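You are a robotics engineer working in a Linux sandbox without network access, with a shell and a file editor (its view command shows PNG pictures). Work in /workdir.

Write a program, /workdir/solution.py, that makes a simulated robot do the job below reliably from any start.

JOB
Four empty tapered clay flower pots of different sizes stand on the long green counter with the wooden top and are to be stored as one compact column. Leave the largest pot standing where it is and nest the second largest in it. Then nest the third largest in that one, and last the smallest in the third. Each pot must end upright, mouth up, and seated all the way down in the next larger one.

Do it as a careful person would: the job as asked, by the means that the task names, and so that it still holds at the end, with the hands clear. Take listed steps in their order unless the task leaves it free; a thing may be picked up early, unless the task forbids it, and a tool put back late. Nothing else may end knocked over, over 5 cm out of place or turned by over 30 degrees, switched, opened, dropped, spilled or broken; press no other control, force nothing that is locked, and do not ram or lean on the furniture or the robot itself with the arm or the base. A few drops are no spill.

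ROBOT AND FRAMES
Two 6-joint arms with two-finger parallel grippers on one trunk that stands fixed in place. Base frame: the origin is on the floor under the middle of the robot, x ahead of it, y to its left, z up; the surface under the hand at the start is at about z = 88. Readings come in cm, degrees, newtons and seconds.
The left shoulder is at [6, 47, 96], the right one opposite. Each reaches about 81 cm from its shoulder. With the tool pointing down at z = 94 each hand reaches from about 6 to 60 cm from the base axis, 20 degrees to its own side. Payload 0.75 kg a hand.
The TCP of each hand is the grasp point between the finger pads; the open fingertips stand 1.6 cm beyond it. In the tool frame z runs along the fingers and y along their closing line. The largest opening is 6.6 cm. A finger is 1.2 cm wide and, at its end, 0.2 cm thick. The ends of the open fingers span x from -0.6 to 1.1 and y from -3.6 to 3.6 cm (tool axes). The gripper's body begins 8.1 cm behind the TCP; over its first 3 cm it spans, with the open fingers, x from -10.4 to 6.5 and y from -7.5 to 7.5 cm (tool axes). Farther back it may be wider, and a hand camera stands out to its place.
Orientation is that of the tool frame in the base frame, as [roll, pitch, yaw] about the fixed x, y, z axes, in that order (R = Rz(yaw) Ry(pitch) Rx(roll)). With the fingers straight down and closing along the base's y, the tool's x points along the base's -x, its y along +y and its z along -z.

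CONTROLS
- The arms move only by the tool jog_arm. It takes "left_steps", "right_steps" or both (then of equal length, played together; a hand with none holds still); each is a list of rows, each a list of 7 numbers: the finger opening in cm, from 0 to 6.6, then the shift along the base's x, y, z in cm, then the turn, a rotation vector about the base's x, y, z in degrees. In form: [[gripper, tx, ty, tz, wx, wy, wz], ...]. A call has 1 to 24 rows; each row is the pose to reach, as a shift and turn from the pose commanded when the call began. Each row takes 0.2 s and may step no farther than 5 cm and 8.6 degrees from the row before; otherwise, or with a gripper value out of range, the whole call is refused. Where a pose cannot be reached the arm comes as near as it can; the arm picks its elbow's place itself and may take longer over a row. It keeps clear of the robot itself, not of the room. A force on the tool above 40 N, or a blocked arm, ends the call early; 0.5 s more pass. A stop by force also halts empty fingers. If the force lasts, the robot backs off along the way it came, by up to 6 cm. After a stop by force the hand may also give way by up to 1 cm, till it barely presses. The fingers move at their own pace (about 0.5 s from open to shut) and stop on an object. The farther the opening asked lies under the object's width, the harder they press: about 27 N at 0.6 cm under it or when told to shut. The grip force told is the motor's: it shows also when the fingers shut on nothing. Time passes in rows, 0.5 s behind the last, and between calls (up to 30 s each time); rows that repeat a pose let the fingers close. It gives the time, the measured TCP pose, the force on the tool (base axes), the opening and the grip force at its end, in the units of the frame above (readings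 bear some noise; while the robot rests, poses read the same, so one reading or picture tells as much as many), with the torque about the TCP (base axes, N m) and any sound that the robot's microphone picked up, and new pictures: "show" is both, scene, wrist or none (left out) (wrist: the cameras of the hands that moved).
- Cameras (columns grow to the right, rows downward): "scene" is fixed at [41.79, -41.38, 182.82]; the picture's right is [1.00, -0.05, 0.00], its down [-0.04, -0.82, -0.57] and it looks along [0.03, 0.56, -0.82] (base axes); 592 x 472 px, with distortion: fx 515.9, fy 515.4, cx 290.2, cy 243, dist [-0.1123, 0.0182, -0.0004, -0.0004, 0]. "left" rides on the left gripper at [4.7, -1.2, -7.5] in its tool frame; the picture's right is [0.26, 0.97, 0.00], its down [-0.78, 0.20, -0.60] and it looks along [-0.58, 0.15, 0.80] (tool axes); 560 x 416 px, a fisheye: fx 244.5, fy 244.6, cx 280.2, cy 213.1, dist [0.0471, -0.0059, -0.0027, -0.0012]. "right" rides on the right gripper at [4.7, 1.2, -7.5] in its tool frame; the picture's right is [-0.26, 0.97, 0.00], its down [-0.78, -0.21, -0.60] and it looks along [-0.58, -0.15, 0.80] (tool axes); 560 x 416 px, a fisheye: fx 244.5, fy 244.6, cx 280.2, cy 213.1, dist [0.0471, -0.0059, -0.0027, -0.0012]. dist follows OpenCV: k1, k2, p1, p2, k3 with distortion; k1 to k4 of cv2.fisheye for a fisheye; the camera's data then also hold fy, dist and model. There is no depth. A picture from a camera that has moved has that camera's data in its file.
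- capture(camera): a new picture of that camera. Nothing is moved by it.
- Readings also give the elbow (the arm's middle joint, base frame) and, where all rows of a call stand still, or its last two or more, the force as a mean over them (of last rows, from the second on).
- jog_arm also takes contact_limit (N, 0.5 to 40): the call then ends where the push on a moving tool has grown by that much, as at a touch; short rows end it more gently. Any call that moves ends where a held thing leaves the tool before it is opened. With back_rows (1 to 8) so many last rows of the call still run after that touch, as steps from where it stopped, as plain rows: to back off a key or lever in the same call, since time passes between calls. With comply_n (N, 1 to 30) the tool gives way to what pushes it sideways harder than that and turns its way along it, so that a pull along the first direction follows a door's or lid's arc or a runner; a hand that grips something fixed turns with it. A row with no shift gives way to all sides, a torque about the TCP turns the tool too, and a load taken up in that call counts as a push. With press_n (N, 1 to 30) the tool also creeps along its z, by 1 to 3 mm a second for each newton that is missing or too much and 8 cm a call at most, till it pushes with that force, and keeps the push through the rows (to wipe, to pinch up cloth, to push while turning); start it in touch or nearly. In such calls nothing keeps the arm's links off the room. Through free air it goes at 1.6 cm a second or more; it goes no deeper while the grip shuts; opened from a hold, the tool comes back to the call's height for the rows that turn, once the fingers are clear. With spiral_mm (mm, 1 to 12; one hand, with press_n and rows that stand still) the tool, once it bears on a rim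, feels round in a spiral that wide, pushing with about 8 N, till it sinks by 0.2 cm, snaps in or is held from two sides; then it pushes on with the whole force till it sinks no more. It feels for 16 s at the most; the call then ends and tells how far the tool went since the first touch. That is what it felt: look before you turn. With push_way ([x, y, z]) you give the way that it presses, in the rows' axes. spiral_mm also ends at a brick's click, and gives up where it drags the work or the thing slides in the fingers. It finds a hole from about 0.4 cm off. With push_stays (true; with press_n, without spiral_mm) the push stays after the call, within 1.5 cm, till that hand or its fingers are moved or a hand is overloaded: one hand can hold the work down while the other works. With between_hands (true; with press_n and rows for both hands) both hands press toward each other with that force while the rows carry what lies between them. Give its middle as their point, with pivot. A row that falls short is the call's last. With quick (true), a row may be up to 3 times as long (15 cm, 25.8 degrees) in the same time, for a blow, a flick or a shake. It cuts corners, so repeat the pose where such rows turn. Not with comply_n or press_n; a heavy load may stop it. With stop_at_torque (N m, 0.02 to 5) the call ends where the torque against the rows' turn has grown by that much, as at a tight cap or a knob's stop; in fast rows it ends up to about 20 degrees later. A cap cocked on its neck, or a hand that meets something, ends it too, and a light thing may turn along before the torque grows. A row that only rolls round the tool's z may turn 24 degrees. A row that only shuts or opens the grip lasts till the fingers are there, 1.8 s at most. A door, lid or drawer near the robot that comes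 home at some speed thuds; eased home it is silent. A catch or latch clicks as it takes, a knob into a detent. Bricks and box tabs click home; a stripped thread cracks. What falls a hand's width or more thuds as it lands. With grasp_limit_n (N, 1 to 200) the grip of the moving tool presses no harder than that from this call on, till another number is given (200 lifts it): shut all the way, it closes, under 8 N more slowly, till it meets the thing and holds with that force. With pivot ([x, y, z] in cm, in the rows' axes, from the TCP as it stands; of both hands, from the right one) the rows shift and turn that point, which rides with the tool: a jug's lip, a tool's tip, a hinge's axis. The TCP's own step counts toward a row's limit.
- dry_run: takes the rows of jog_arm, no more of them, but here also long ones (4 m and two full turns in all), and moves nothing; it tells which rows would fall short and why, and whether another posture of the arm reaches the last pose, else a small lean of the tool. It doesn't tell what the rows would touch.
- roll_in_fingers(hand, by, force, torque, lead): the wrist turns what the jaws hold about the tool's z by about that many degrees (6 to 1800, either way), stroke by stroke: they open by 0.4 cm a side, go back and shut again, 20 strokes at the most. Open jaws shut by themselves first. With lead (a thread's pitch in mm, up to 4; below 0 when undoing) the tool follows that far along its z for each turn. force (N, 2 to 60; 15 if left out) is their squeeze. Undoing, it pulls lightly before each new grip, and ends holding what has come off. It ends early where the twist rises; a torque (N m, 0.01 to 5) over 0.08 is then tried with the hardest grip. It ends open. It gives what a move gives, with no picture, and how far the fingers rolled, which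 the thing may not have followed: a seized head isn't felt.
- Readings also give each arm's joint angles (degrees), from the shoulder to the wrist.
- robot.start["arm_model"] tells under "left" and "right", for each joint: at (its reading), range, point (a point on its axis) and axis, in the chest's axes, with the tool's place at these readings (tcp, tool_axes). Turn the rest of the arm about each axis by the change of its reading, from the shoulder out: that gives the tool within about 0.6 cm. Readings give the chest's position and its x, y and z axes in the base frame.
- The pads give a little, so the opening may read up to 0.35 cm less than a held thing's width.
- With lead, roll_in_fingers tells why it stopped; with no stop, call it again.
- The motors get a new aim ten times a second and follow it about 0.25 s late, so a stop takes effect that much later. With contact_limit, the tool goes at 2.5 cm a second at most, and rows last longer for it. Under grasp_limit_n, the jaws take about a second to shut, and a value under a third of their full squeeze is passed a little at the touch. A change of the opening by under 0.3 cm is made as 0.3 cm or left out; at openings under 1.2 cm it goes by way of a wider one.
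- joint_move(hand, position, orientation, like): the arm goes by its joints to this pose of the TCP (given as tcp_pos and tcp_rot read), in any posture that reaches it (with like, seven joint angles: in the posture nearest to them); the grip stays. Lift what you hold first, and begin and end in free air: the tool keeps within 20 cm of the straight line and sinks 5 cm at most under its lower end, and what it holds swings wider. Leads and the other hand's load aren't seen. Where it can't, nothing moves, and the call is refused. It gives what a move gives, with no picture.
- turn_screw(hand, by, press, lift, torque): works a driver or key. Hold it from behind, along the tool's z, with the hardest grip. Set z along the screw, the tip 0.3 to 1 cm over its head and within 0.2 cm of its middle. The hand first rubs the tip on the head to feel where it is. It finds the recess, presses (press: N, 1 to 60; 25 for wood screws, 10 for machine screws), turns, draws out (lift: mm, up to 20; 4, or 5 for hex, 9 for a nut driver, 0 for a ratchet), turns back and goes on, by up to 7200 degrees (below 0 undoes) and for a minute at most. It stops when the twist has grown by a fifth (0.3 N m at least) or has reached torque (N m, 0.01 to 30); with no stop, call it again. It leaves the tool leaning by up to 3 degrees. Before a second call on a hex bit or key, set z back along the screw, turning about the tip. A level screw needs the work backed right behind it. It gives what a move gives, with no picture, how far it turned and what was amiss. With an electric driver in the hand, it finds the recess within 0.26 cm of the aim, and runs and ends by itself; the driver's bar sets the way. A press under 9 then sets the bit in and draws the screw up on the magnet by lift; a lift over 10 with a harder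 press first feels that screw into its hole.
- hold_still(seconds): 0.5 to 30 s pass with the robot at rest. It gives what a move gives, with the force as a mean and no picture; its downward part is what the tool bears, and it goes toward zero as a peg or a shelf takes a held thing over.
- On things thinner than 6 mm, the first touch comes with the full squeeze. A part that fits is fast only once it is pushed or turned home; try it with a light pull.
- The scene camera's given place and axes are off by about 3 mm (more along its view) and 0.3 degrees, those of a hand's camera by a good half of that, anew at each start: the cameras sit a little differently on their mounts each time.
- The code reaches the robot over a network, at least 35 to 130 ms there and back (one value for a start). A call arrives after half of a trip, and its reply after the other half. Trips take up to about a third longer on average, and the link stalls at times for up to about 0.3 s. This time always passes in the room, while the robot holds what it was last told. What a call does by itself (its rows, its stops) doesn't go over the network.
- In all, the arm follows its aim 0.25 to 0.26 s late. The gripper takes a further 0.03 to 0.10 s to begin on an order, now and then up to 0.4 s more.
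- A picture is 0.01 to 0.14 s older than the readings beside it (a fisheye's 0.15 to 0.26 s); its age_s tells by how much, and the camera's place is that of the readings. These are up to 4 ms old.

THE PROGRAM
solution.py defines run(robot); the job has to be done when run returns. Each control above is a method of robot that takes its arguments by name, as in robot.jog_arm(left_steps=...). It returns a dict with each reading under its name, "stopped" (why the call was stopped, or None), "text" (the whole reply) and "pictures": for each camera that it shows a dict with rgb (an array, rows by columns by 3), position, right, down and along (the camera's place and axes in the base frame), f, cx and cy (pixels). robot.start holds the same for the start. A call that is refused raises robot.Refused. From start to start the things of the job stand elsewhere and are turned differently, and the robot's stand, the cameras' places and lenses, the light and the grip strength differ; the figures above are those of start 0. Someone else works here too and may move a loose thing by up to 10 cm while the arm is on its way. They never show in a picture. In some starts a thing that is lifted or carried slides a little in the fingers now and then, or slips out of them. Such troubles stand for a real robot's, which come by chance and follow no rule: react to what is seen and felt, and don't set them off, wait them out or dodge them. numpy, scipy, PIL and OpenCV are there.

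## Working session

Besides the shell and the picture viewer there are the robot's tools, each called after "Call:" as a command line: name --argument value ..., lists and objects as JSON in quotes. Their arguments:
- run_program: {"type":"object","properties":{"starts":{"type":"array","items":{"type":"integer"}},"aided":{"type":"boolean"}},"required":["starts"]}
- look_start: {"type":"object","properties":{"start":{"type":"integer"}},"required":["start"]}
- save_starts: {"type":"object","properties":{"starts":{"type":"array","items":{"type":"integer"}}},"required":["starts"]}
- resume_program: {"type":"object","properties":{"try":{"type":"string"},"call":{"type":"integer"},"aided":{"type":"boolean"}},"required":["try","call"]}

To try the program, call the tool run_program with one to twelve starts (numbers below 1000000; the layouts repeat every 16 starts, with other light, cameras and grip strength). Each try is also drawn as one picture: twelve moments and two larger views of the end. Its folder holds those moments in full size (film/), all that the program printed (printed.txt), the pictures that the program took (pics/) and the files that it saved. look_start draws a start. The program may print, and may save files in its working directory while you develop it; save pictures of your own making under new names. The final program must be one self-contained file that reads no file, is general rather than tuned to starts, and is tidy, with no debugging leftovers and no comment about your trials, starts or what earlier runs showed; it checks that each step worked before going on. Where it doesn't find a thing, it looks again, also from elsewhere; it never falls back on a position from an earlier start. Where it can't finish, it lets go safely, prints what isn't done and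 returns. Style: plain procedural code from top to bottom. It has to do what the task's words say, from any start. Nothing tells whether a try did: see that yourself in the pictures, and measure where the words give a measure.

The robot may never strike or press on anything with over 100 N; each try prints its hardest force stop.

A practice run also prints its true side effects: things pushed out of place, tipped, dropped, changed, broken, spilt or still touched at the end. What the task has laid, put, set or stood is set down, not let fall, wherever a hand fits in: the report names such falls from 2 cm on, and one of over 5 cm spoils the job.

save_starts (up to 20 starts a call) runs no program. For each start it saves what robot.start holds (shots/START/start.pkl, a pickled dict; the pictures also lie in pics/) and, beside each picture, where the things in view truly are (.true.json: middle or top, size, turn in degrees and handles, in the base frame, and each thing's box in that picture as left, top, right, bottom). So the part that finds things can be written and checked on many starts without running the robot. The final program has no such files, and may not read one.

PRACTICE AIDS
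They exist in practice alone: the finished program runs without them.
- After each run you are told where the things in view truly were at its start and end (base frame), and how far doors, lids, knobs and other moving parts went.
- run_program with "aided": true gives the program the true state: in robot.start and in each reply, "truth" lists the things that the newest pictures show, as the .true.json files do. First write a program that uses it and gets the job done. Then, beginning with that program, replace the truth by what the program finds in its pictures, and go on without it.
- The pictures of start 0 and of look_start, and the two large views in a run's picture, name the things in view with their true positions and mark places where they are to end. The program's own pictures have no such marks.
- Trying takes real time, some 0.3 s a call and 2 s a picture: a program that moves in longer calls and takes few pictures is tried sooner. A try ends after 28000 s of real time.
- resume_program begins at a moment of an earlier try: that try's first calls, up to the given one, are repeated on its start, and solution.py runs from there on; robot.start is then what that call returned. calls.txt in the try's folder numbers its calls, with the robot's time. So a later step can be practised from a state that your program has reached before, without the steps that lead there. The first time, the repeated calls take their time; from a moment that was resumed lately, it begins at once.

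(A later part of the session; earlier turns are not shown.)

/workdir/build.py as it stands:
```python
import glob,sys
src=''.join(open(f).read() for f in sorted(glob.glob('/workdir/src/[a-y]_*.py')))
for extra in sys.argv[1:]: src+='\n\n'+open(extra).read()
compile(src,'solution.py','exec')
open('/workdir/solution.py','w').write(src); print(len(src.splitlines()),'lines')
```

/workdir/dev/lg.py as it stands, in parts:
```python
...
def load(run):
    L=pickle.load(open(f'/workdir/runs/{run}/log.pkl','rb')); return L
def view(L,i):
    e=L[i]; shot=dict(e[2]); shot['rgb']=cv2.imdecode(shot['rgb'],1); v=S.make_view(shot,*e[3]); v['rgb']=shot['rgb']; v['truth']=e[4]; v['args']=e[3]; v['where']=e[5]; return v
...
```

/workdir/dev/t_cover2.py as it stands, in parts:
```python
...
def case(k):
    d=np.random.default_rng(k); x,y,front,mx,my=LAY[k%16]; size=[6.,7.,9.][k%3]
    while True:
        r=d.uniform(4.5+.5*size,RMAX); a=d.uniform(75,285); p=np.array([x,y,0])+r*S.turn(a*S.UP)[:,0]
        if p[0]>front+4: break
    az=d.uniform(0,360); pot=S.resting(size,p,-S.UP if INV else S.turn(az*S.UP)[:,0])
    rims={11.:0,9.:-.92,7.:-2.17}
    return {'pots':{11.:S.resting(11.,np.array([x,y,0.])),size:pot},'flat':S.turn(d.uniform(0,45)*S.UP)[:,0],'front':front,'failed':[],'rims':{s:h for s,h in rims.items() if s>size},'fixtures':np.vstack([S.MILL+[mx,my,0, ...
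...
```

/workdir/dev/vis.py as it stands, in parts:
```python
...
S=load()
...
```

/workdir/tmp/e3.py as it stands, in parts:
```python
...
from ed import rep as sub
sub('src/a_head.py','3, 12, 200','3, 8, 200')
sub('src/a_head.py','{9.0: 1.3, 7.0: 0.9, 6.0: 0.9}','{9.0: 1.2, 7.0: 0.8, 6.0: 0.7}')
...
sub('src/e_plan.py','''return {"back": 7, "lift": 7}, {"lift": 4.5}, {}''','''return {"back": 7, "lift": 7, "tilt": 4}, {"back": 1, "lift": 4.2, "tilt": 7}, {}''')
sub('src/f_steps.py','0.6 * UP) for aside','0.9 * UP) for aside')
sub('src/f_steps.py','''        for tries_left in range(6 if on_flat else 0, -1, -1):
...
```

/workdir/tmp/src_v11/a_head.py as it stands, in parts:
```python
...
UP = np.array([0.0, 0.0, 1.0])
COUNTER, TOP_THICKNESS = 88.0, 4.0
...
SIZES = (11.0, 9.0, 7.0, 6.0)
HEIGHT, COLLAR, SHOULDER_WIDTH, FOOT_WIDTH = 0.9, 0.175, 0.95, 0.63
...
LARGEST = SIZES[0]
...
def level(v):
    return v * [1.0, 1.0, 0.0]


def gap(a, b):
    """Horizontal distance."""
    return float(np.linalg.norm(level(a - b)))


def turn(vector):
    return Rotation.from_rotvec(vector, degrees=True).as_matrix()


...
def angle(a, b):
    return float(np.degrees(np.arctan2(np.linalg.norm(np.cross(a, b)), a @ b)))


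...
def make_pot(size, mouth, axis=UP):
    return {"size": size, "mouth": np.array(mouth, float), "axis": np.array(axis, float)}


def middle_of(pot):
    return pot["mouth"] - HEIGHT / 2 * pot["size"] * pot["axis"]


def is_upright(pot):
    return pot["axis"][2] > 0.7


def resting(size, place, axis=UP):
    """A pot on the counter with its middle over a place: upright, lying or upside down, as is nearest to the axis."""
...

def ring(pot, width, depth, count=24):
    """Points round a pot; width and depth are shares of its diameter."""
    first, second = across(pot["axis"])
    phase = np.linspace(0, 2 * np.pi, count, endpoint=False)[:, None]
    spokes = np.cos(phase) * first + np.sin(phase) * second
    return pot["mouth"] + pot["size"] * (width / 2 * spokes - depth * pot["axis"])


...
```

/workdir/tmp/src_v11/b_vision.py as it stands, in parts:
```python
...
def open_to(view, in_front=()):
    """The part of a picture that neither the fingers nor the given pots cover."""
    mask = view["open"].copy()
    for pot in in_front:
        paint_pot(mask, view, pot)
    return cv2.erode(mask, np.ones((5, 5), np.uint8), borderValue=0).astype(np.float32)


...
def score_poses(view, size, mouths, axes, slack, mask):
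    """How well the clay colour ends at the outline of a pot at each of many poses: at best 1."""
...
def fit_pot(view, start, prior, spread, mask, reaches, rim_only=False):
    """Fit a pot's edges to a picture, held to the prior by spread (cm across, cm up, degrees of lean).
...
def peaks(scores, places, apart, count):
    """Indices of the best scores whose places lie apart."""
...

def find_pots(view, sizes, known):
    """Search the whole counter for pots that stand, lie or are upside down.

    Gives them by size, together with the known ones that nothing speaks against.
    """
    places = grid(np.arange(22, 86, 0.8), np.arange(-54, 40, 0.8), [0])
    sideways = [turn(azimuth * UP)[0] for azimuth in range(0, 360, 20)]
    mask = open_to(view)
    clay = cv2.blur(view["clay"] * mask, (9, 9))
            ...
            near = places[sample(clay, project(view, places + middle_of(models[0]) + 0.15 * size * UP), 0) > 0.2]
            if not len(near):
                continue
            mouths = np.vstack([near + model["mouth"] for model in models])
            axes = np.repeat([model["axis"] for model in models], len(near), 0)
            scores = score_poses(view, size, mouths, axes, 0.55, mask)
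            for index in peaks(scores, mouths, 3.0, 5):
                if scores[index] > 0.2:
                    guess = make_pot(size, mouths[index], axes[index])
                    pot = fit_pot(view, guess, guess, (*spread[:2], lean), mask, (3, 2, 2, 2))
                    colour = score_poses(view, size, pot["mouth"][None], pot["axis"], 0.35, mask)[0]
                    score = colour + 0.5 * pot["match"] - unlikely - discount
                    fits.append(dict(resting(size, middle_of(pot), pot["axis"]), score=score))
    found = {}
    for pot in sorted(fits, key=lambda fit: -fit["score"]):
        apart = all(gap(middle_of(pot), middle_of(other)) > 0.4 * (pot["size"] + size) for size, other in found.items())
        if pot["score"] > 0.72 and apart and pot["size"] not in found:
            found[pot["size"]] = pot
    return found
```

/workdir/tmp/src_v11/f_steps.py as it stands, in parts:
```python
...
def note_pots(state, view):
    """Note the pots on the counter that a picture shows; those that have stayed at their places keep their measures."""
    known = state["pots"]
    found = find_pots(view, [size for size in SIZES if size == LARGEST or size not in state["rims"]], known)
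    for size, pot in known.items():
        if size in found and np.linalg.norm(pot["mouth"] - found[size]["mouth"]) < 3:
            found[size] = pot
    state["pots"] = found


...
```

View /workdir/tmp/a.png

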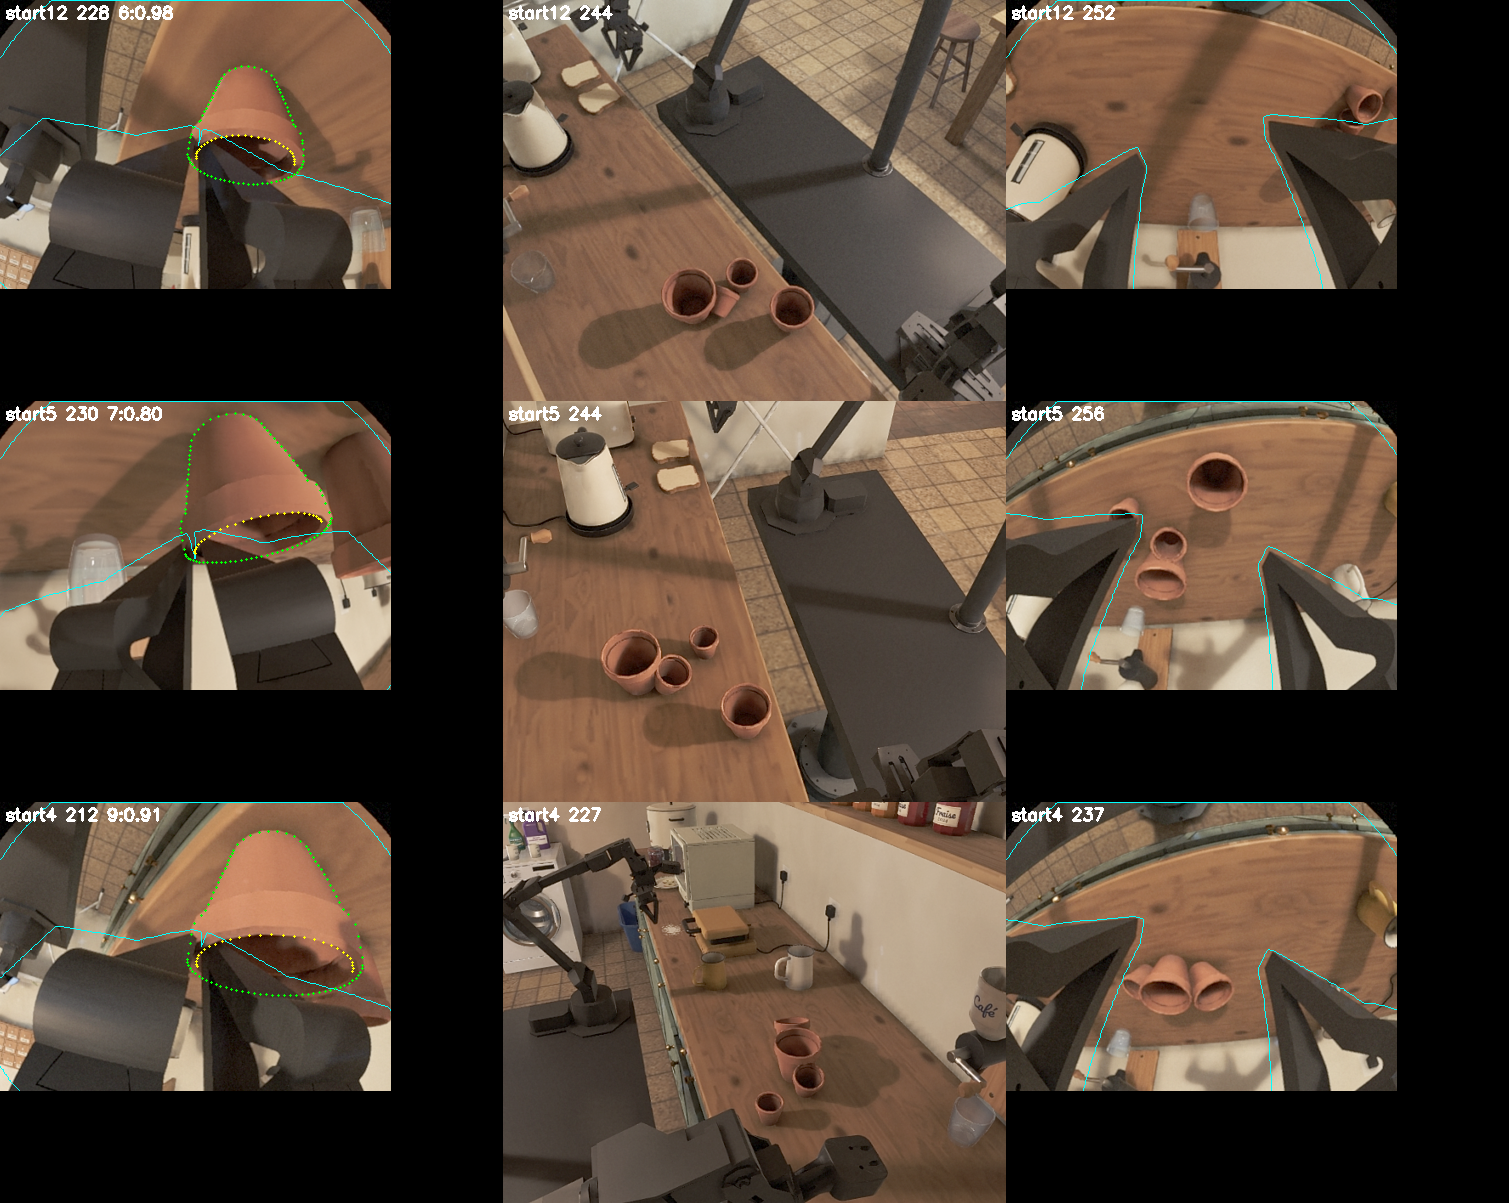

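```bash
cd /workdir && python - <<'E'
def sub(f,a,b):
    s=open(f).read(); assert s.count(a)==1,(f,a); open(f,'w').write(s.replace(a,b))
sub('src/a_head.py','''    return pot["axis"][2] > 0.7
''','''    return pot["axis"][2] > 0.97
''')
sub('src/a_head.py','''def ring(pot, width, depth, count=24):''','''def leaning(size, place, heading, tilt):
    """A pot on the edge of its foot with its middle over a place, tilted toward the heading."""
    sine, cosine = np.sin(np.radians(tilt)), np.cos(np.radians(tilt))
    axis, height = sine * heading + cosine * UP, (HEIGHT * cosine + FOOT_WIDTH * sine) / 2
    return make_pot(size, level(place) + (COUNTER + height * size) * UP + HEIGHT / 2 * size * axis, axis)


def ring(pot, width, depth, count=24):''')
s=open('src/b_vision.py').read()
s+='''

def find_tucked(view, size, others):
    """A pot under the overhang of the largest one, leaning away from it or lying; None if there is none."""
    guesses, mask = [], open_to(view, others.values())
    for outward in turn(np.outer(range(0, 360, 8), UP))[:, 0]:
        for share in (0.37, 0.41):
            place = others[LARGEST]["mouth"] + share * (LARGEST + size) * outward
            guesses += [leaning(size, place, outward, tilt) for tilt in (17, 25)]
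            guesses += [resting(size, place, turn(azimuth * UP) @ outward) for azimuth in range(-120, 121, 20)]
    mouths, axes = (np.array([guess[key] for guess in guesses]) for key in ("mouth", "axis"))
    fits = []
    for index in peaks(score_poses(view, size, mouths, axes, 0.55, mask), mouths, 2.0, 4):
        pot = fit_pot(view, guesses[index], guesses[index], (1.0, 0.5, 5), mask, (3, 2, 2, 2))
        fits.append(dict(pot, score=score_poses(view, size, pot["mouth"][None], pot["axis"], 0.35, mask)[0]
                         + 0.5 * pot["match"]))
    return max(fits, key=lambda fit: fit["score"])
'''
open('src/b_vision.py','w').write(s)
E
cat > dev/t_tuck.py <<'E'
import os; os.environ['OMP_NUM_THREADS']=os.environ['OPENBLAS_NUM_THREADS']='1'
import sys,glob,numpy as np,time
from multiprocessing import Pool
import lg; from vis import S
def job(run):
    L=lg.load(run); out=[]; P={}
    for i,e in enumerate(L):
        if e[0]!='view': continue
        now={round(t['size'][0]):t for t in e[4] or [] if t['name']=='clay pot' and 'centre' in t}; P.update(now)
        if 'search' not in e[5] or 11 not in P: continue
        v=lg.view(L,i); col=np.array(P[11]['centre'])
        sizes=[D for D in S.SIZES if D==11 or round(D) not in P or S.gap(np.array(P[round(D)]['centre']),col)>1.5]
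        F=S.find_pots(v,sizes,{})
        for D in sizes:
            if D not in F and round(D) in P and P[round(D)]['tilt']<5: F[D]=S.resting(D,np.array(P[round(D)]['centre']))
        if 11 not in F: continue
        for D in (9.,7.,6.):
            t=P.get(round(D)); g=99 if t is None else S.gap(np.array(t['centre']),col); there=1.5<g<0.47*(11+D)
            if there and D in F: continue
            O={k:p for k,p in F.items()}
            f=S.find_tucked(v,D,O)
            if f is None: 
                if there: out.append((1,0,f"{run} {i} {v['model'] or 'scene'} D{D:.0f} none"))
                continue
            d=99 if t is None else S.gap(S.middle_of(f),np.array(t['centre']))
            out.append((there,f['score'],f"{run} {i} {v['model'] or 'scene'} D{D:.0f} s{f['score']:.2f} m{f['match']:.2f} n{f['support']:.0f} t{S.angle(f['axis'],S.UP):.0f}/{t and t['tilt']} d{d:.1f} g{g:.1f} missing{[k for k in sizes if k not in F]}"))
    return out
if __name__=='__main__':
    runs=sorted(f.split('/')[-2] for a in sys.argv[1:] for f in glob.glob(f'/workdir/runs/{a}*/log.pkl'))
    R=sum(Pool(2).map(job,runs,1),[])
    print('THERE'); [print(r[2]) for r in R if r[0]]
    N=sorted([r for r in R if not r[0]],key=lambda r:-r[1]); print('NOT THERE',len(N)); [print(r[2]) for r in N[:22]]
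E
cd dev && time python t_tuck.py 047 044 042
```

```text
THERE
044_start4 136 radial D9 s0.29 m0.58 n18 t76/78 d1.8 g9.1 missing[9.0]
044_start4 150 radial D9 s0.77 m0.89 n32 t79/78 d0.6 g9.1 missing[9.0]
044_start4 154 fisheye D9 s0.01 m0.08 n0 t77/78 d11.6 g9.1 missing[9.0]
044_start4 195 radial D9 s0.64 m0.75 n28 t77/78 d0.4 g9.3 missing[9.0]
044_start4 200 radial D9 s0.71 m0.74 n30 t80/78 d1.1 g9.3 missing[9.0]
044_start4 204 fisheye D9 s0.00 m0.07 n0 t78/78 d11.6 g9.3 missing[9.0]
047_start1 208 radial D6 s0.85 m0.67 n25 t26/77 d1.3 g6.4 missing[6.0]
047_start12 239 radial D6 s0.43 m0.58 n12 t77/78 d4.3 g6.3 missing[6.0]
047_start12 244 radial D6 s0.87 m0.90 n18 t79/78 d0.6 g6.3 missing[6.0]
047_start12 252 fisheye D6 s0.72 m0.85 n11 t78/78 d0.8 g6.3 missing[6.0]
047_start12 258 fisheye D6 s1.16 m0.97 n30 t79/78 d0.7 g6.3 missing[6.0]
047_start12 264 fisheye D6 s0.00 m0.00 n0 t17/78 d9.0 g6.3 missing[6.0]
047_start12 268 fisheye D6 s0.72 m0.86 n6 t78/78 d1.1 g6.3 missing[6.0]
047_start12 274 fisheye D6 s0.72 m0.86 n6 t78/78 d11.4 g6.3 missing[6.0]
047_start12 282 fisheye D6 s0.60 m1.00 n3 t76/78 d1.1 g6.3 missing[6.0]
047_start4 222 radial D9 s0.78 m0.86 n12 t76/26 d0.3 g8.2 missing[9.0, 7.0]
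047_start4 222 radial D7 s0.97 m0.91 n30 t19/17 d0.4 g7.0 missing[9.0, 7.0]
047_start4 227 radial D9 s0.72 m0.79 n11 t76/26 d0.3 g8.2 missing[9.0, 7.0]
047_start4 227 radial D7 s1.05 m0.88 n29 t19/17 d0.4 g7.0 missing[9.0, 7.0]
047_start4 231 fisheye D9 s0.61 m1.00 n1 t78/26 d15.4 g8.2 missing[9.0, 7.0]
047_start4 231 fisheye D7 s0.61 m1.00 n1 t77/17 d5.3 g7.0 missing[9.0, 7.0]
047_start4 237 fisheye D9 s1.18 m0.96 n41 t25/26 d2.1 g8.2 missing[9.0, 7.0]
047_start4 237 fisheye D7 s1.05 m1.00 n16 t79/17 d2.4 g7.0 missing[9.0, 7.0]
047_start4 243 fisheye D9 s0.67 m0.97 n4 t77/26 d0.5 g8.2 missing[9.0, 7.0]
047_start4 243 fisheye D7 s1.29 m0.99 n34 t16/17 d1.8 g7.0 missing[9.0, 7.0]
047_start4 247 fisheye D9 s0.59 m0.59 n22 t23/26 d3.3 g8.2 missing[9.0]
047_start4 257 fisheye D9 s1.17 m0.95 n50 t26/26 d0.5 g8.2 missing[9.0, 7.0]
047_start4 257 fisheye D7 s0.87 m0.94 n15 t78/17 d1.2 g7.0 missing[9.0, 7.0]
047_start4 267 fisheye D9 s0.83 m0.72 n21 t19/26 d0.9 g8.2 missing[9.0]
047_start5 239 radial D7 s0.95 m0.94 n34 t24/23 d0.9 g6.9 missing[7.0]
047_start5 244 radial D7 s1.21 m1.00 n39 t25/23 d0.6 g6.9 missing[7.0]
047_start5 248 fisheye D7 s0.08 m0.16 n0 t77/23 d6.3 g6.9 missing[7.0]
047_start5 256 fisheye D7 s1.21 m0.97 n30 t24/23 d2.2 g6.9 missing[7.0]
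047_start5 262 fisheye D7 s0.83 m0.96 n8 t78/23 d1.6 g6.9 missing[7.0]
047_start5 266 fisheye D7 s0.95 m0.97 n33 t23/23 d0.3 g6.9 missing[7.0]
047_start5 274 fisheye D7 s0.74 m1.00 n4 t25/23 d1.3 g6.9 missing[7.0]
047_start5 284 fisheye D7 s0.08 m0.17 n0 t77/23 d13.2 g6.9 missing[7.0]
NOT THERE 257
047_start4 227 radial D6 s1.04 m1.00 n22 t78/0 d12.1 g15.5 missing[9.0, 7.0]
047_start1 208 radial D7 s0.96 m0.70 n24 t17/0 d9.6 g15.6 missing[6.0]
047_start4 243 fisheye D6 s0.96 m0.86 n32 t17/0 d11.3 g15.5 missing[9.0, 7.0]
047_start4 222 radial D6 s0.93 m0.95 n21 t79/0 d12.0 g15.5 missing[9.0, 7.0]
047_start12 244 radial D7 s0.92 m0.87 n15 t79/0 d6.7 g12.1 missing[6.0]
047_start5 266 fisheye D6 s0.84 m0.90 n41 t77/0 d15.2 g14.5 missing[7.0]
047_start5 256 fisheye D6 s0.81 m0.78 n21 t76/0 d9.1 g14.5 missing[7.0]
047_start5 262 fisheye D9 s0.80 m1.00 n6 t78/0 d16.2 g23.4 missing[7.0]
047_start5 274 fisheye D6 s0.77 m1.00 n5 t78/0 d9.0 g14.5 missing[7.0]
047_start4 237 fisheye D6 s0.76 m0.88 n22 t18/0 d13.0 g15.5 missing[9.0, 7.0]
047_start5 244 radial D6 s0.75 m0.89 n36 t23/0 d10.2 g14.5 missing[7.0]
047_start5 239 radial D6 s0.75 m0.86 n37 t23/0 d10.1 g14.5 missing[7.0]
047_start5 262 fisheye D6 s0.75 m0.87 n8 t77/0 d12.0 g14.5 missing[7.0]
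044_start6 55 radial D6 s0.74 m0.98 n7 t77/78 d9.7 g12.0 missing[]
047_start7 211 radial D6 s0.72 m0.74 n20 t77/0 d22.4 g21.9 missing[7.0]
047_start12 252 fisheye D7 s0.72 m1.00 n5 t78/0 d5.9 g12.1 missing[6.0]
047_start5 266 fisheye D9 s0.72 m0.71 n15 t77/0 d16.8 g23.4 missing[7.0]
047_start4 257 fisheye D6 s0.70 m1.00 n11 t78/0 d11.8 g15.5 missing[9.0, 7.0]
047_start5 274 fisheye D9 s0.69 m1.00 n3 t78/0 d14.9 g23.4 missing[7.0]
047_start12 252 fisheye D9 s0.68 m1.00 n5 t78/0 d12.8 g20.9 missing[6.0]
044_start6 0 radial D6 s0.68 m0.95 n9 t25/0 d11.1 g17.7 missing[]
044_start6 55 radial D7 s0.67 m0.95 n6 t78/0 d24.8 g30.6 missing[]
real	0m53.934s
user	1m40.623s
sys	0m4.207s
```

```bash
cd /workdir && python - <<'E'
def sub(f,a,b):
    s=open(f).read(); assert s.count(a)==1,(f,a); open(f,'w').write(s.replace(a,b))
sub('src/b_vision.py','''    fits = []
    for index in peaks(score_poses(view, size, mouths, axes, 0.55, mask), mouths, 2.0, 4):
        pot = fit_pot(view, guesses[index], guesses[index], (1.0, 0.5, 5), mask, (3, 2, 2, 2))
        fits.append(dict(pot, score=score_poses(view, size, pot["mouth"][None], pot["axis"], 0.35, mask)[0]
                         + 0.5 * pot["match"]))
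    return max(fits, key=lambda fit: fit["score"])
''','''    fits = [fit_guess(view, guesses[index], (1.0, 0.5, 5), mask)
            for index in peaks(score_poses(view, size, mouths, axes, 0.55, mask), mouths, 2.0, 4)]
    best = max(fits, key=lambda fit: fit["score"])
    return best if best["score"] > 0.85 and best["support"] > 17 else None
''')
sub('src/b_vision.py','''                    guess = make_pot(size, mouths[index], axes[index])
                    pot = fit_pot(view, guess, guess, (*spread[:2], lean), mask, (3, 2, 2, 2))
                    colour = score_poses(view, size, pot["mouth"][None], pot["axis"], 0.35, mask)[0]
                    score = colour + 0.5 * pot["match"] - unlikely - discount
                    fits.append(dict(resting(size, middle_of(pot), pot["axis"]), score=score))
''','''                    pot = fit_guess(view, make_pot(size, mouths[index], axes[index]), (*spread[:2], lean), mask)
                    score = pot["score"] - unlikely - discount
                    fits.append(dict(resting(size, middle_of(pot), pot["axis"]), score=score))
''')
sub('src/b_vision.py','''def find_pots(view, sizes, known):''','''def fit_guess(view, guess, spread, mask):
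    """The fit near a guessed pot, with a score for its colour and its edges: at best 1.5."""
    pot = fit_pot(view, guess, guess, spread, mask, (3, 2, 2, 2))
    colour = score_poses(view, pot["size"], pot["mouth"][None], pot["axis"], 0.35, mask)[0]
    return dict(pot, score=colour + 0.5 * pot["match"])


def find_pots(view, sizes, known):''')
sub('src/f_steps.py','''    known = state["pots"]
    found = find_pots(view, [size for size in SIZES if size == LARGEST or size not in state["rims"]], known)
    for size, pot in known.items():
        if size in found and np.linalg.norm(pot["mouth"] - found[size]["mouth"]) < 3:
            found[size] = pot
    state["pots"] = found
''','''    known, loose = state["pots"], [size for size in SIZES if size not in state["rims"]]
    found = find_pots(view, [LARGEST, *loose], known)
    for size in loose:
        tucked = find_tucked(view, size, found) if LARGEST in found and size not in found else None
        if tucked:
            found[size] = tucked
    for size, pot in known.items():
        if size in found and np.linalg.norm(pot["mouth"] - found[size]["mouth"]) < 3:
            found[size] = pot
    state["pots"] = found
''')
E
python build.py; cd dev; python - <<'E'
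s=open('t_cover2.py').read()
s=s.replace('''    rims={11.:0''','''    if 'lean' in sys.argv:
        w=S.turn(a*S.UP)[:,0]; r=.39*(11+size); p=np.array([x,y,0])+r*w; pot=S.leaning(size,p,w,d.uniform(17,26))
    if 'tuck' in sys.argv:
        w=S.turn(a*S.UP)[:,0]; r=.38*(11+size); p=np.array([x,y,0])+r*w; az=d.uniform(-100,100); pot=S.resting(size,p,S.turn(az*S.UP)@w)
    rims={11.:0''')
open('t_cover2.py','w').write(s)
E
python t_cover2.py 48 lean; python t_cover2.py 48 tuck; python t_path.py 12 lean
```

```text
1383 lines
ok 48 of 48 hard 0 moves [ 0 48] time 3.4
  0 D6 at [55.  9.] r6 a132 az-97 | l coll t66 c89
  1 D7 at [ 51. -13.] r7 a275 az90 NONE
ok 47 of 48 hard 1 moves [ 0 47] time 3.4
  0 D6 at [54.  9.] r7 a132 az15
     l o3.0 c5 [st53.2 sp-6..130 p63..93 r13 z13.9 o7.5 up10] [st53.0 sp124..138 p52..73 r10 z1.3 o-1.6 up0]
  1 D7 at [ 51. -13.] r7 a275 az52
     r o3.0 c2 [st51.0 sp0..28 p69..93 r19 z13.5 o5.2 up10] [st49.9 sp25..59 p57..68 r19 z1.5 o-1.7 up0]
  2 D9 at [48. -2.] r8 a138 az293
     l o3.0 c2 [st55.2 sp-144..-6 p68..93 r6 z16.0 o6.8 up8] [st55.2 sp-143..-140 p56..77 r8 z1.4 o-1.8 up0]
  3 D6 at [44.  4.] r7 a125 az288
     l o3.0 c4 [st47.8 sp-6..107 p56..93 r17 z13.2 o7.8 up11] [st52.7 sp104..112 p46..79 r13 z1.3 o-1.6 up0]
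  4 D7 at [45. -0.] r7 a182 az351
     r o3.0 c3 [st55.3 sp0..159 p71..93 r10 z14.4 o7.8 up10] [st54.5 sp154..163 p62..72 r10 z1.4 o-1.6 up0]
  5 D9 at [52. -7.] r8 a245 az186
     r o3.0 c2 [st52.4 sp0..47 p65..93 r1 z15.5 o6.6 up8] [st53.3 sp48..61 p54..80 r11 z1.4 o-1.8 up0]
  6 D6 at [54. -1.] r7 a147 az133
     l o3.0 c6 [st54.3 sp-140..-6 p54..93 r10 z13.2 o7.7 up11] [st55.8 sp-149..-140 p46..65 r10 z1.3 o-1.6 up0]
  7 D7 at [ 50. -17.] r7 a263 az279
     r o3.0 c3 [st48.1 sp-157..0 p61..93 r12 z14.3 o7.7 up10] [st54.1 sp-167..-136 p53..77 r12 z1.3 o-1.6 up1]
  8 D9 at [ 48. -13.] r8 a282 az115
     r o3.0 c2 [st54.4 sp0..92 p89..93 r11 z17.0 o7.1 up7] [st51.4 sp87..119 p75..84 r11 z1.6 o-1.8 up0]
  9 D6 at [49. 11.] r7 a135 az217
     l o3.0 c4 [st46.5 sp-6..93 p56..93 r17 z12.9 o7.7 up11] [st48.6 sp85..95 p45..77 r17 z1.3 o-1.6 up0]
 10 D7 at [57. 12.] r7 a119 az298
     l o3.0 c2 [st53.0 sp-6..155 p63..93 r5 z14.4 o7.7 up10] [st52.9 sp142..165 p50..70 r7 z1.1 o-1.6 up0]
 11 D9 at [45.  3.] r8 a180 az217
     l o3.0 c2 [st54.4 sp-124..-6 p78..93 r4 z16.0 o7.1 up8] [st52.6 sp-126..-115 p66..75 r11 z1.3 o-1.7 up0]
```

```bash
cd /workdir && python build.py dev/x_debug.py && grep -nE "^#(14[0-9]|15[0-2]) " runs/047_start5/trace.txt | cut -c1-110; sed -n 143,152p runs/047_start5/calls.txt | tr '\n' ';'; echo; sed -n 142,152p runs/047_start12/calls.txt | tr '\n' ';'
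```

```text
1471 lines
116:#140 view 230 hand_view<pick<fumble tcp [60.0 -14.7 97.4] open 0.51  11:[54.9 0.4 92.9]t0y-89 9:[36.6 15.0
118:#140 pick: True
119:#140 lookouts: [44.9 3.6 97.4] [44.7 -2.2 107.5]
120:#142 set_fingers: 1.2 f200 -> 1.22 lean [1.9 0.2 -1.0] az 29
121:#143 set_fingers: 0.0 f200 -> 0.0 lean [1.9 0.2 -1.0] az 30
122:#144 set_fingers: 1.3 f200 -> 1.3 lean [1.9 0.2 -1.0] az 30
124:#149 view 239 scene_view<search<recover   11:[54.9 0.4 92.9]t0y-89 9:[36.6 15.0 92.0]t0y40 7:[48.8 3.6 91.
125:#149 find_pots: 9:[36.6 14.2]1.30 6:[41.0 -3.8]1.24 11:[55.0 -0.3]1.20
126:#152 view 244 scene_view<search<recover   9:[36.6 15.0 92.0]t0y40 7:[48.8 3.6 91.7]t23y128 6:[40.8 -3.0 90
127:#152 find_pots: 6:[41.0 -3.8]1.31 9:[36.6 14.2]1.30 11:[55.0 -0.3]1.20
143 249.0 s jog_arm;144 250.4 s jog_arm;145 252.8 s jog_arm;146 252.8 s capture;147 252.9 s capture;148 253.0 s capture;149 253.1 s capture;150 259.6 s jog_arm;151 261.2 s jog_arm;152 261.3 s capture;
142 242.3 s jog_arm;143 244.1 s jog_arm;144 246.5 s jog_arm;145 246.5 s capture;146 246.6 s capture;147 246.7 s capture;148 246.7 s capture;149 252.5 s jog_arm;150 254.1 s jog_arm;151 254.2 s capture;152 256.4 s jog_arm;
```

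Call:
resume_program --try "047_start5" --call 145 --aided true

```text
start 5: the program ran to its end; ended at 517 s after 166 calls; force stops 0; side effects: none; picture: runs/048_start5/film.png
truly, at the start (base frame, cm): clay pot middle [36.6, 15.0, 92.0], turned 40.0 degrees; clay pot middle [57.0, -12.5, 91.1], turned 159.0 degrees; clay pot top [36.6, 15.0, 88.5], turned 40.0 degrees; clay pot middle [38.8, -5.9, 90.7], turned 25.0 degrees; clay pot top [57.0, -12.5, 88.5], turned 159.0 degrees; clay pot middle [54.9, 0.4, 92.9], turned -89.0 degrees
truly, at the end (base frame, cm): clay pot middle [55.0, 0.2, 92.9], turned 44.0 degrees; clay pot top [55.0, 0.2, 88.5], turned -91.0 degrees; clay pot middle [55.0, 0.2, 92.6], turned 134.0 degrees; clay pot top [55.0, 0.2, 89.4], turned 44.0 degrees; clay pot middle [55.0, 0.2, 94.0], turned 44.0 degrees; clay pot top [55.0, 0.2, 89.9], turned 134.0 degrees; slice of bread middle [37.4, -63.0, 88.7]; kettle lid middle [60.1, -53.5, 109.5], turned to -0.0 degrees (shut 0.0, open 82.0); kettle switch middle [50.4, -58.7, 91.8], turned to 0.0 degrees (shut 0.0, open 14.0); kettle middle [60.0, -56.3, 99.4], turned -90.0 degrees; slice of bread middle [37.4, -78.0, 88.7]; kettle base middle [60.0, -53.2, 89.1], turned -90.0 degrees
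truly, parts that move: coffee mill crank turns from 0 (shut) to 360 (open) degrees: 0 at the start, 0 to 0 on the way, 0 at the end; kettle lid turns from 0 (shut) to 82 (open) degrees: -0 at the start, -0 to -0 on the way, -0 at the end; Bougies drawer slides from 0 (shut) to 409 (open) mm: 0 at the start, 0 to 0 on the way, 0 at the end; kettle switch turns from 0 (shut) to 14 (open) degrees: 0 at the start, 0 to 0 on the way, 0 at the end; Moules drawer slides from 0 (shut) to 409 (open) mm: 0 at the start, 0 to 0 on the way, 0 at the end; Bouchons drawer slides from 0 (shut) to 409 (open) mm: 0 at the start, 0 to 0 on the way, 0 at the end
```

Call:
resume_program --try "047_start12" --call 144 --aided true

```text
start 12: the program ran to its end; ended at 493 s after 152 calls; force stops 0; side effects: none; picture: runs/049_start12/film.png
truly, at the start (base frame, cm): clay pot middle [29.8, 20.4, 92.0], turned 89.0 degrees; clay pot top [45.0, 6.1, 88.5], turned 110.0 degrees; clay pot middle [49.5, -16.7, 91.1], turned -134.0 degrees; clay pot top [29.8, 20.4, 88.5], turned 89.0 degrees; clay pot middle [28.7, -6.3, 90.7], turned -138.0 degrees; kettle lid middle [55.1, -58.5, 109.5], turned to -0.0 degrees (shut 0.0, open 82.0); clay pot middle [45.0, 6.1, 92.9], turned 110.0 degrees; kettle switch middle [45.3, -63.7, 91.8], turned to 0.0 degrees (shut 0.0, open 14.0); slice of bread middle [32.4, -68.0, 88.7]; kettle middle [55.0, -61.3, 99.4], turned -90.0 degrees; kettle base middle [55.0, -58.2, 89.1], turned -90.0 degrees; coffee mill crank middle [65.5, -23.8, 109.5], turned to 0.0 degrees (shut 0.0, open 360.0); slice of bread middle [32.4, -83.0, 88.7]
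truly, at the end (base frame, cm): clay pot middle [44.8, 5.5, 92.9], turned 53.0 degrees; clay pot top [44.8, 5.5, 88.5], turned 98.0 degrees; clay pot middle [44.8, 5.5, 92.6], turned -127.0 degrees; clay pot top [44.8, 5.5, 89.4], turned 53.0 degrees; clay pot middle [44.8, 5.5, 94.0], turned 98.0 degrees; clay pot top [44.8, 5.5, 89.9], turned -127.0 degrees; kettle lid middle [55.1, -58.5, 109.5], turned to -0.0 degrees (shut 0.0, open 82.0); kettle switch middle [45.3, -63.7, 91.8], turned to 0.0 degrees (shut 0.0, open 14.0); slice of bread middle [32.4, -68.0, 88.7]; kettle middle [55.0, -61.3, 99.4], turned -90.0 degrees; kettle base middle [55.0, -58.2, 89.1], turned -90.0 degrees; slice of bread middle [32.4, -83.0, 88.7]; coffee mill crank middle [65.5, -23.8, 109.5], turned to 0.0 degrees (shut 0.0, open 360.0)
truly, parts that move: kettle lid turns from 0 (shut) to 82 (open) degrees: -0 at the start, -0 to -0 on the way, -0 at the end; kettle switch turns from 0 (shut) to 14 (open) degrees: 0 at the start, 0 to 0 on the way, 0 at the end; coffee mill crank turns from 0 (shut) to 360 (open) degrees: 0 at the start, 0 to 0 on the way, 0 at the end; waffle iron lid turns from 0 (shut) to 105 (open) degrees: -0 at the start, -0 to -0 on the way, -0 at the end; Bougies drawer slides from 0 (shut) to 409 (open) mm: 0 at the start, 0 to 0 on the way, 0 at the end; Moules drawer slides from 0 (shut) to 409 (open) mm: 0 at the start, 0 to 0 on the way, 0 at the end; Bouchons drawer slides from 0 (shut) to 409 (open) mm: 0 at the start, 0 to 0 on the way, 0 at the end; Serviettes drawer slides from 0 (shut) to 409 (open) mm: 0 at the start, 0 to 0 on the way, 0 at the end
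```

```bash
cd /workdir; python dev/sm.py 048 049; grep -E "plan_move" runs/048_start5/trace.txt runs/049_start12/trace.txt | cut -c1-140; python build.py; cp -r src tmp/src_v12; cp solution.py tmp/final_v12.py; awk 'length>120{print FILENAME": "FNR": "length}' solution.py; grep -nE "truth|pickle|open\(|print\(" solution.py; python - <<'E'
import ast,re
src=open('/workdir/solution.py').read(); t=ast.parse(src)
names=[n.name for n in t.body if isinstance(n,ast.FunctionDef)]+[x.id for n in t.body if isinstance(n,ast.Assign) for g in n.targets for x in ast.walk(g) if isinstance(x,ast.Name)]
print('unused:',[n for n in names if len(re.findall(r'\b'+n+r'\b',src))<2])
E
```

```text
048_start5 L5 9:92.9 7:92.6 6:94.0 col 0.2cm -2deg pinches 8 moves 4 {'sightF': 1} 
049_start12 L12 9:92.9 7:92.6 6:94.0 col 0.6cm -12deg pinches 7 moves 4 {'sightF': 3} 
runs/048_start5/trace.txt:#28 plan_move: 9.0 left t45 s-1 o3.0 c17 h-54>-66 nest True goal [55.1 0.3 99.0]
runs/048_start5/trace.txt:#76 plan_move: 7.0 left t12- s1 o3.0 c3 h81>84 nest False goal [42.5 16.0 94.3]
runs/048_start5/trace.txt:#103 plan_move: 7.0 left t45 s1 o3.0 c17 h-36>-21 nest True goal [55.2 0.8 97.3]
runs/048_start5/trace.txt:#135 plan_move: 6.0 left t45 s-1 o3.0 c17 h-60>-66 nest True goal [55.5 0.9 96.2]
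runs/049_start12/trace.txt:#34 plan_move: 9.0 left t21 s-1 o3.0 c7 h-54>-60 nest True goal [45.3 5.8 99.1]
runs/049_start12/trace.txt:#69 plan_move: 7.0 left t21 s-1 o3.0 c8 h-66>-60 nest True goal [45.4 5.9 97.6]
runs/049_start12/trace.txt:#100 plan_move: 6.0 left t12- s1 o3.0 c8 h-27>12 nest False goal [34.0 14.0 93.4]
runs/049_start12/trace.txt:#120 plan_move: 6.0 left t21 s-1 o3.0 c7 h-54>-60 nest True goal [45.3 5.6 96.4]
1383 lines
1380:                print(f"Not done: the pot of {rest:.0f} cm is not seated in the column.")
unused: []
```

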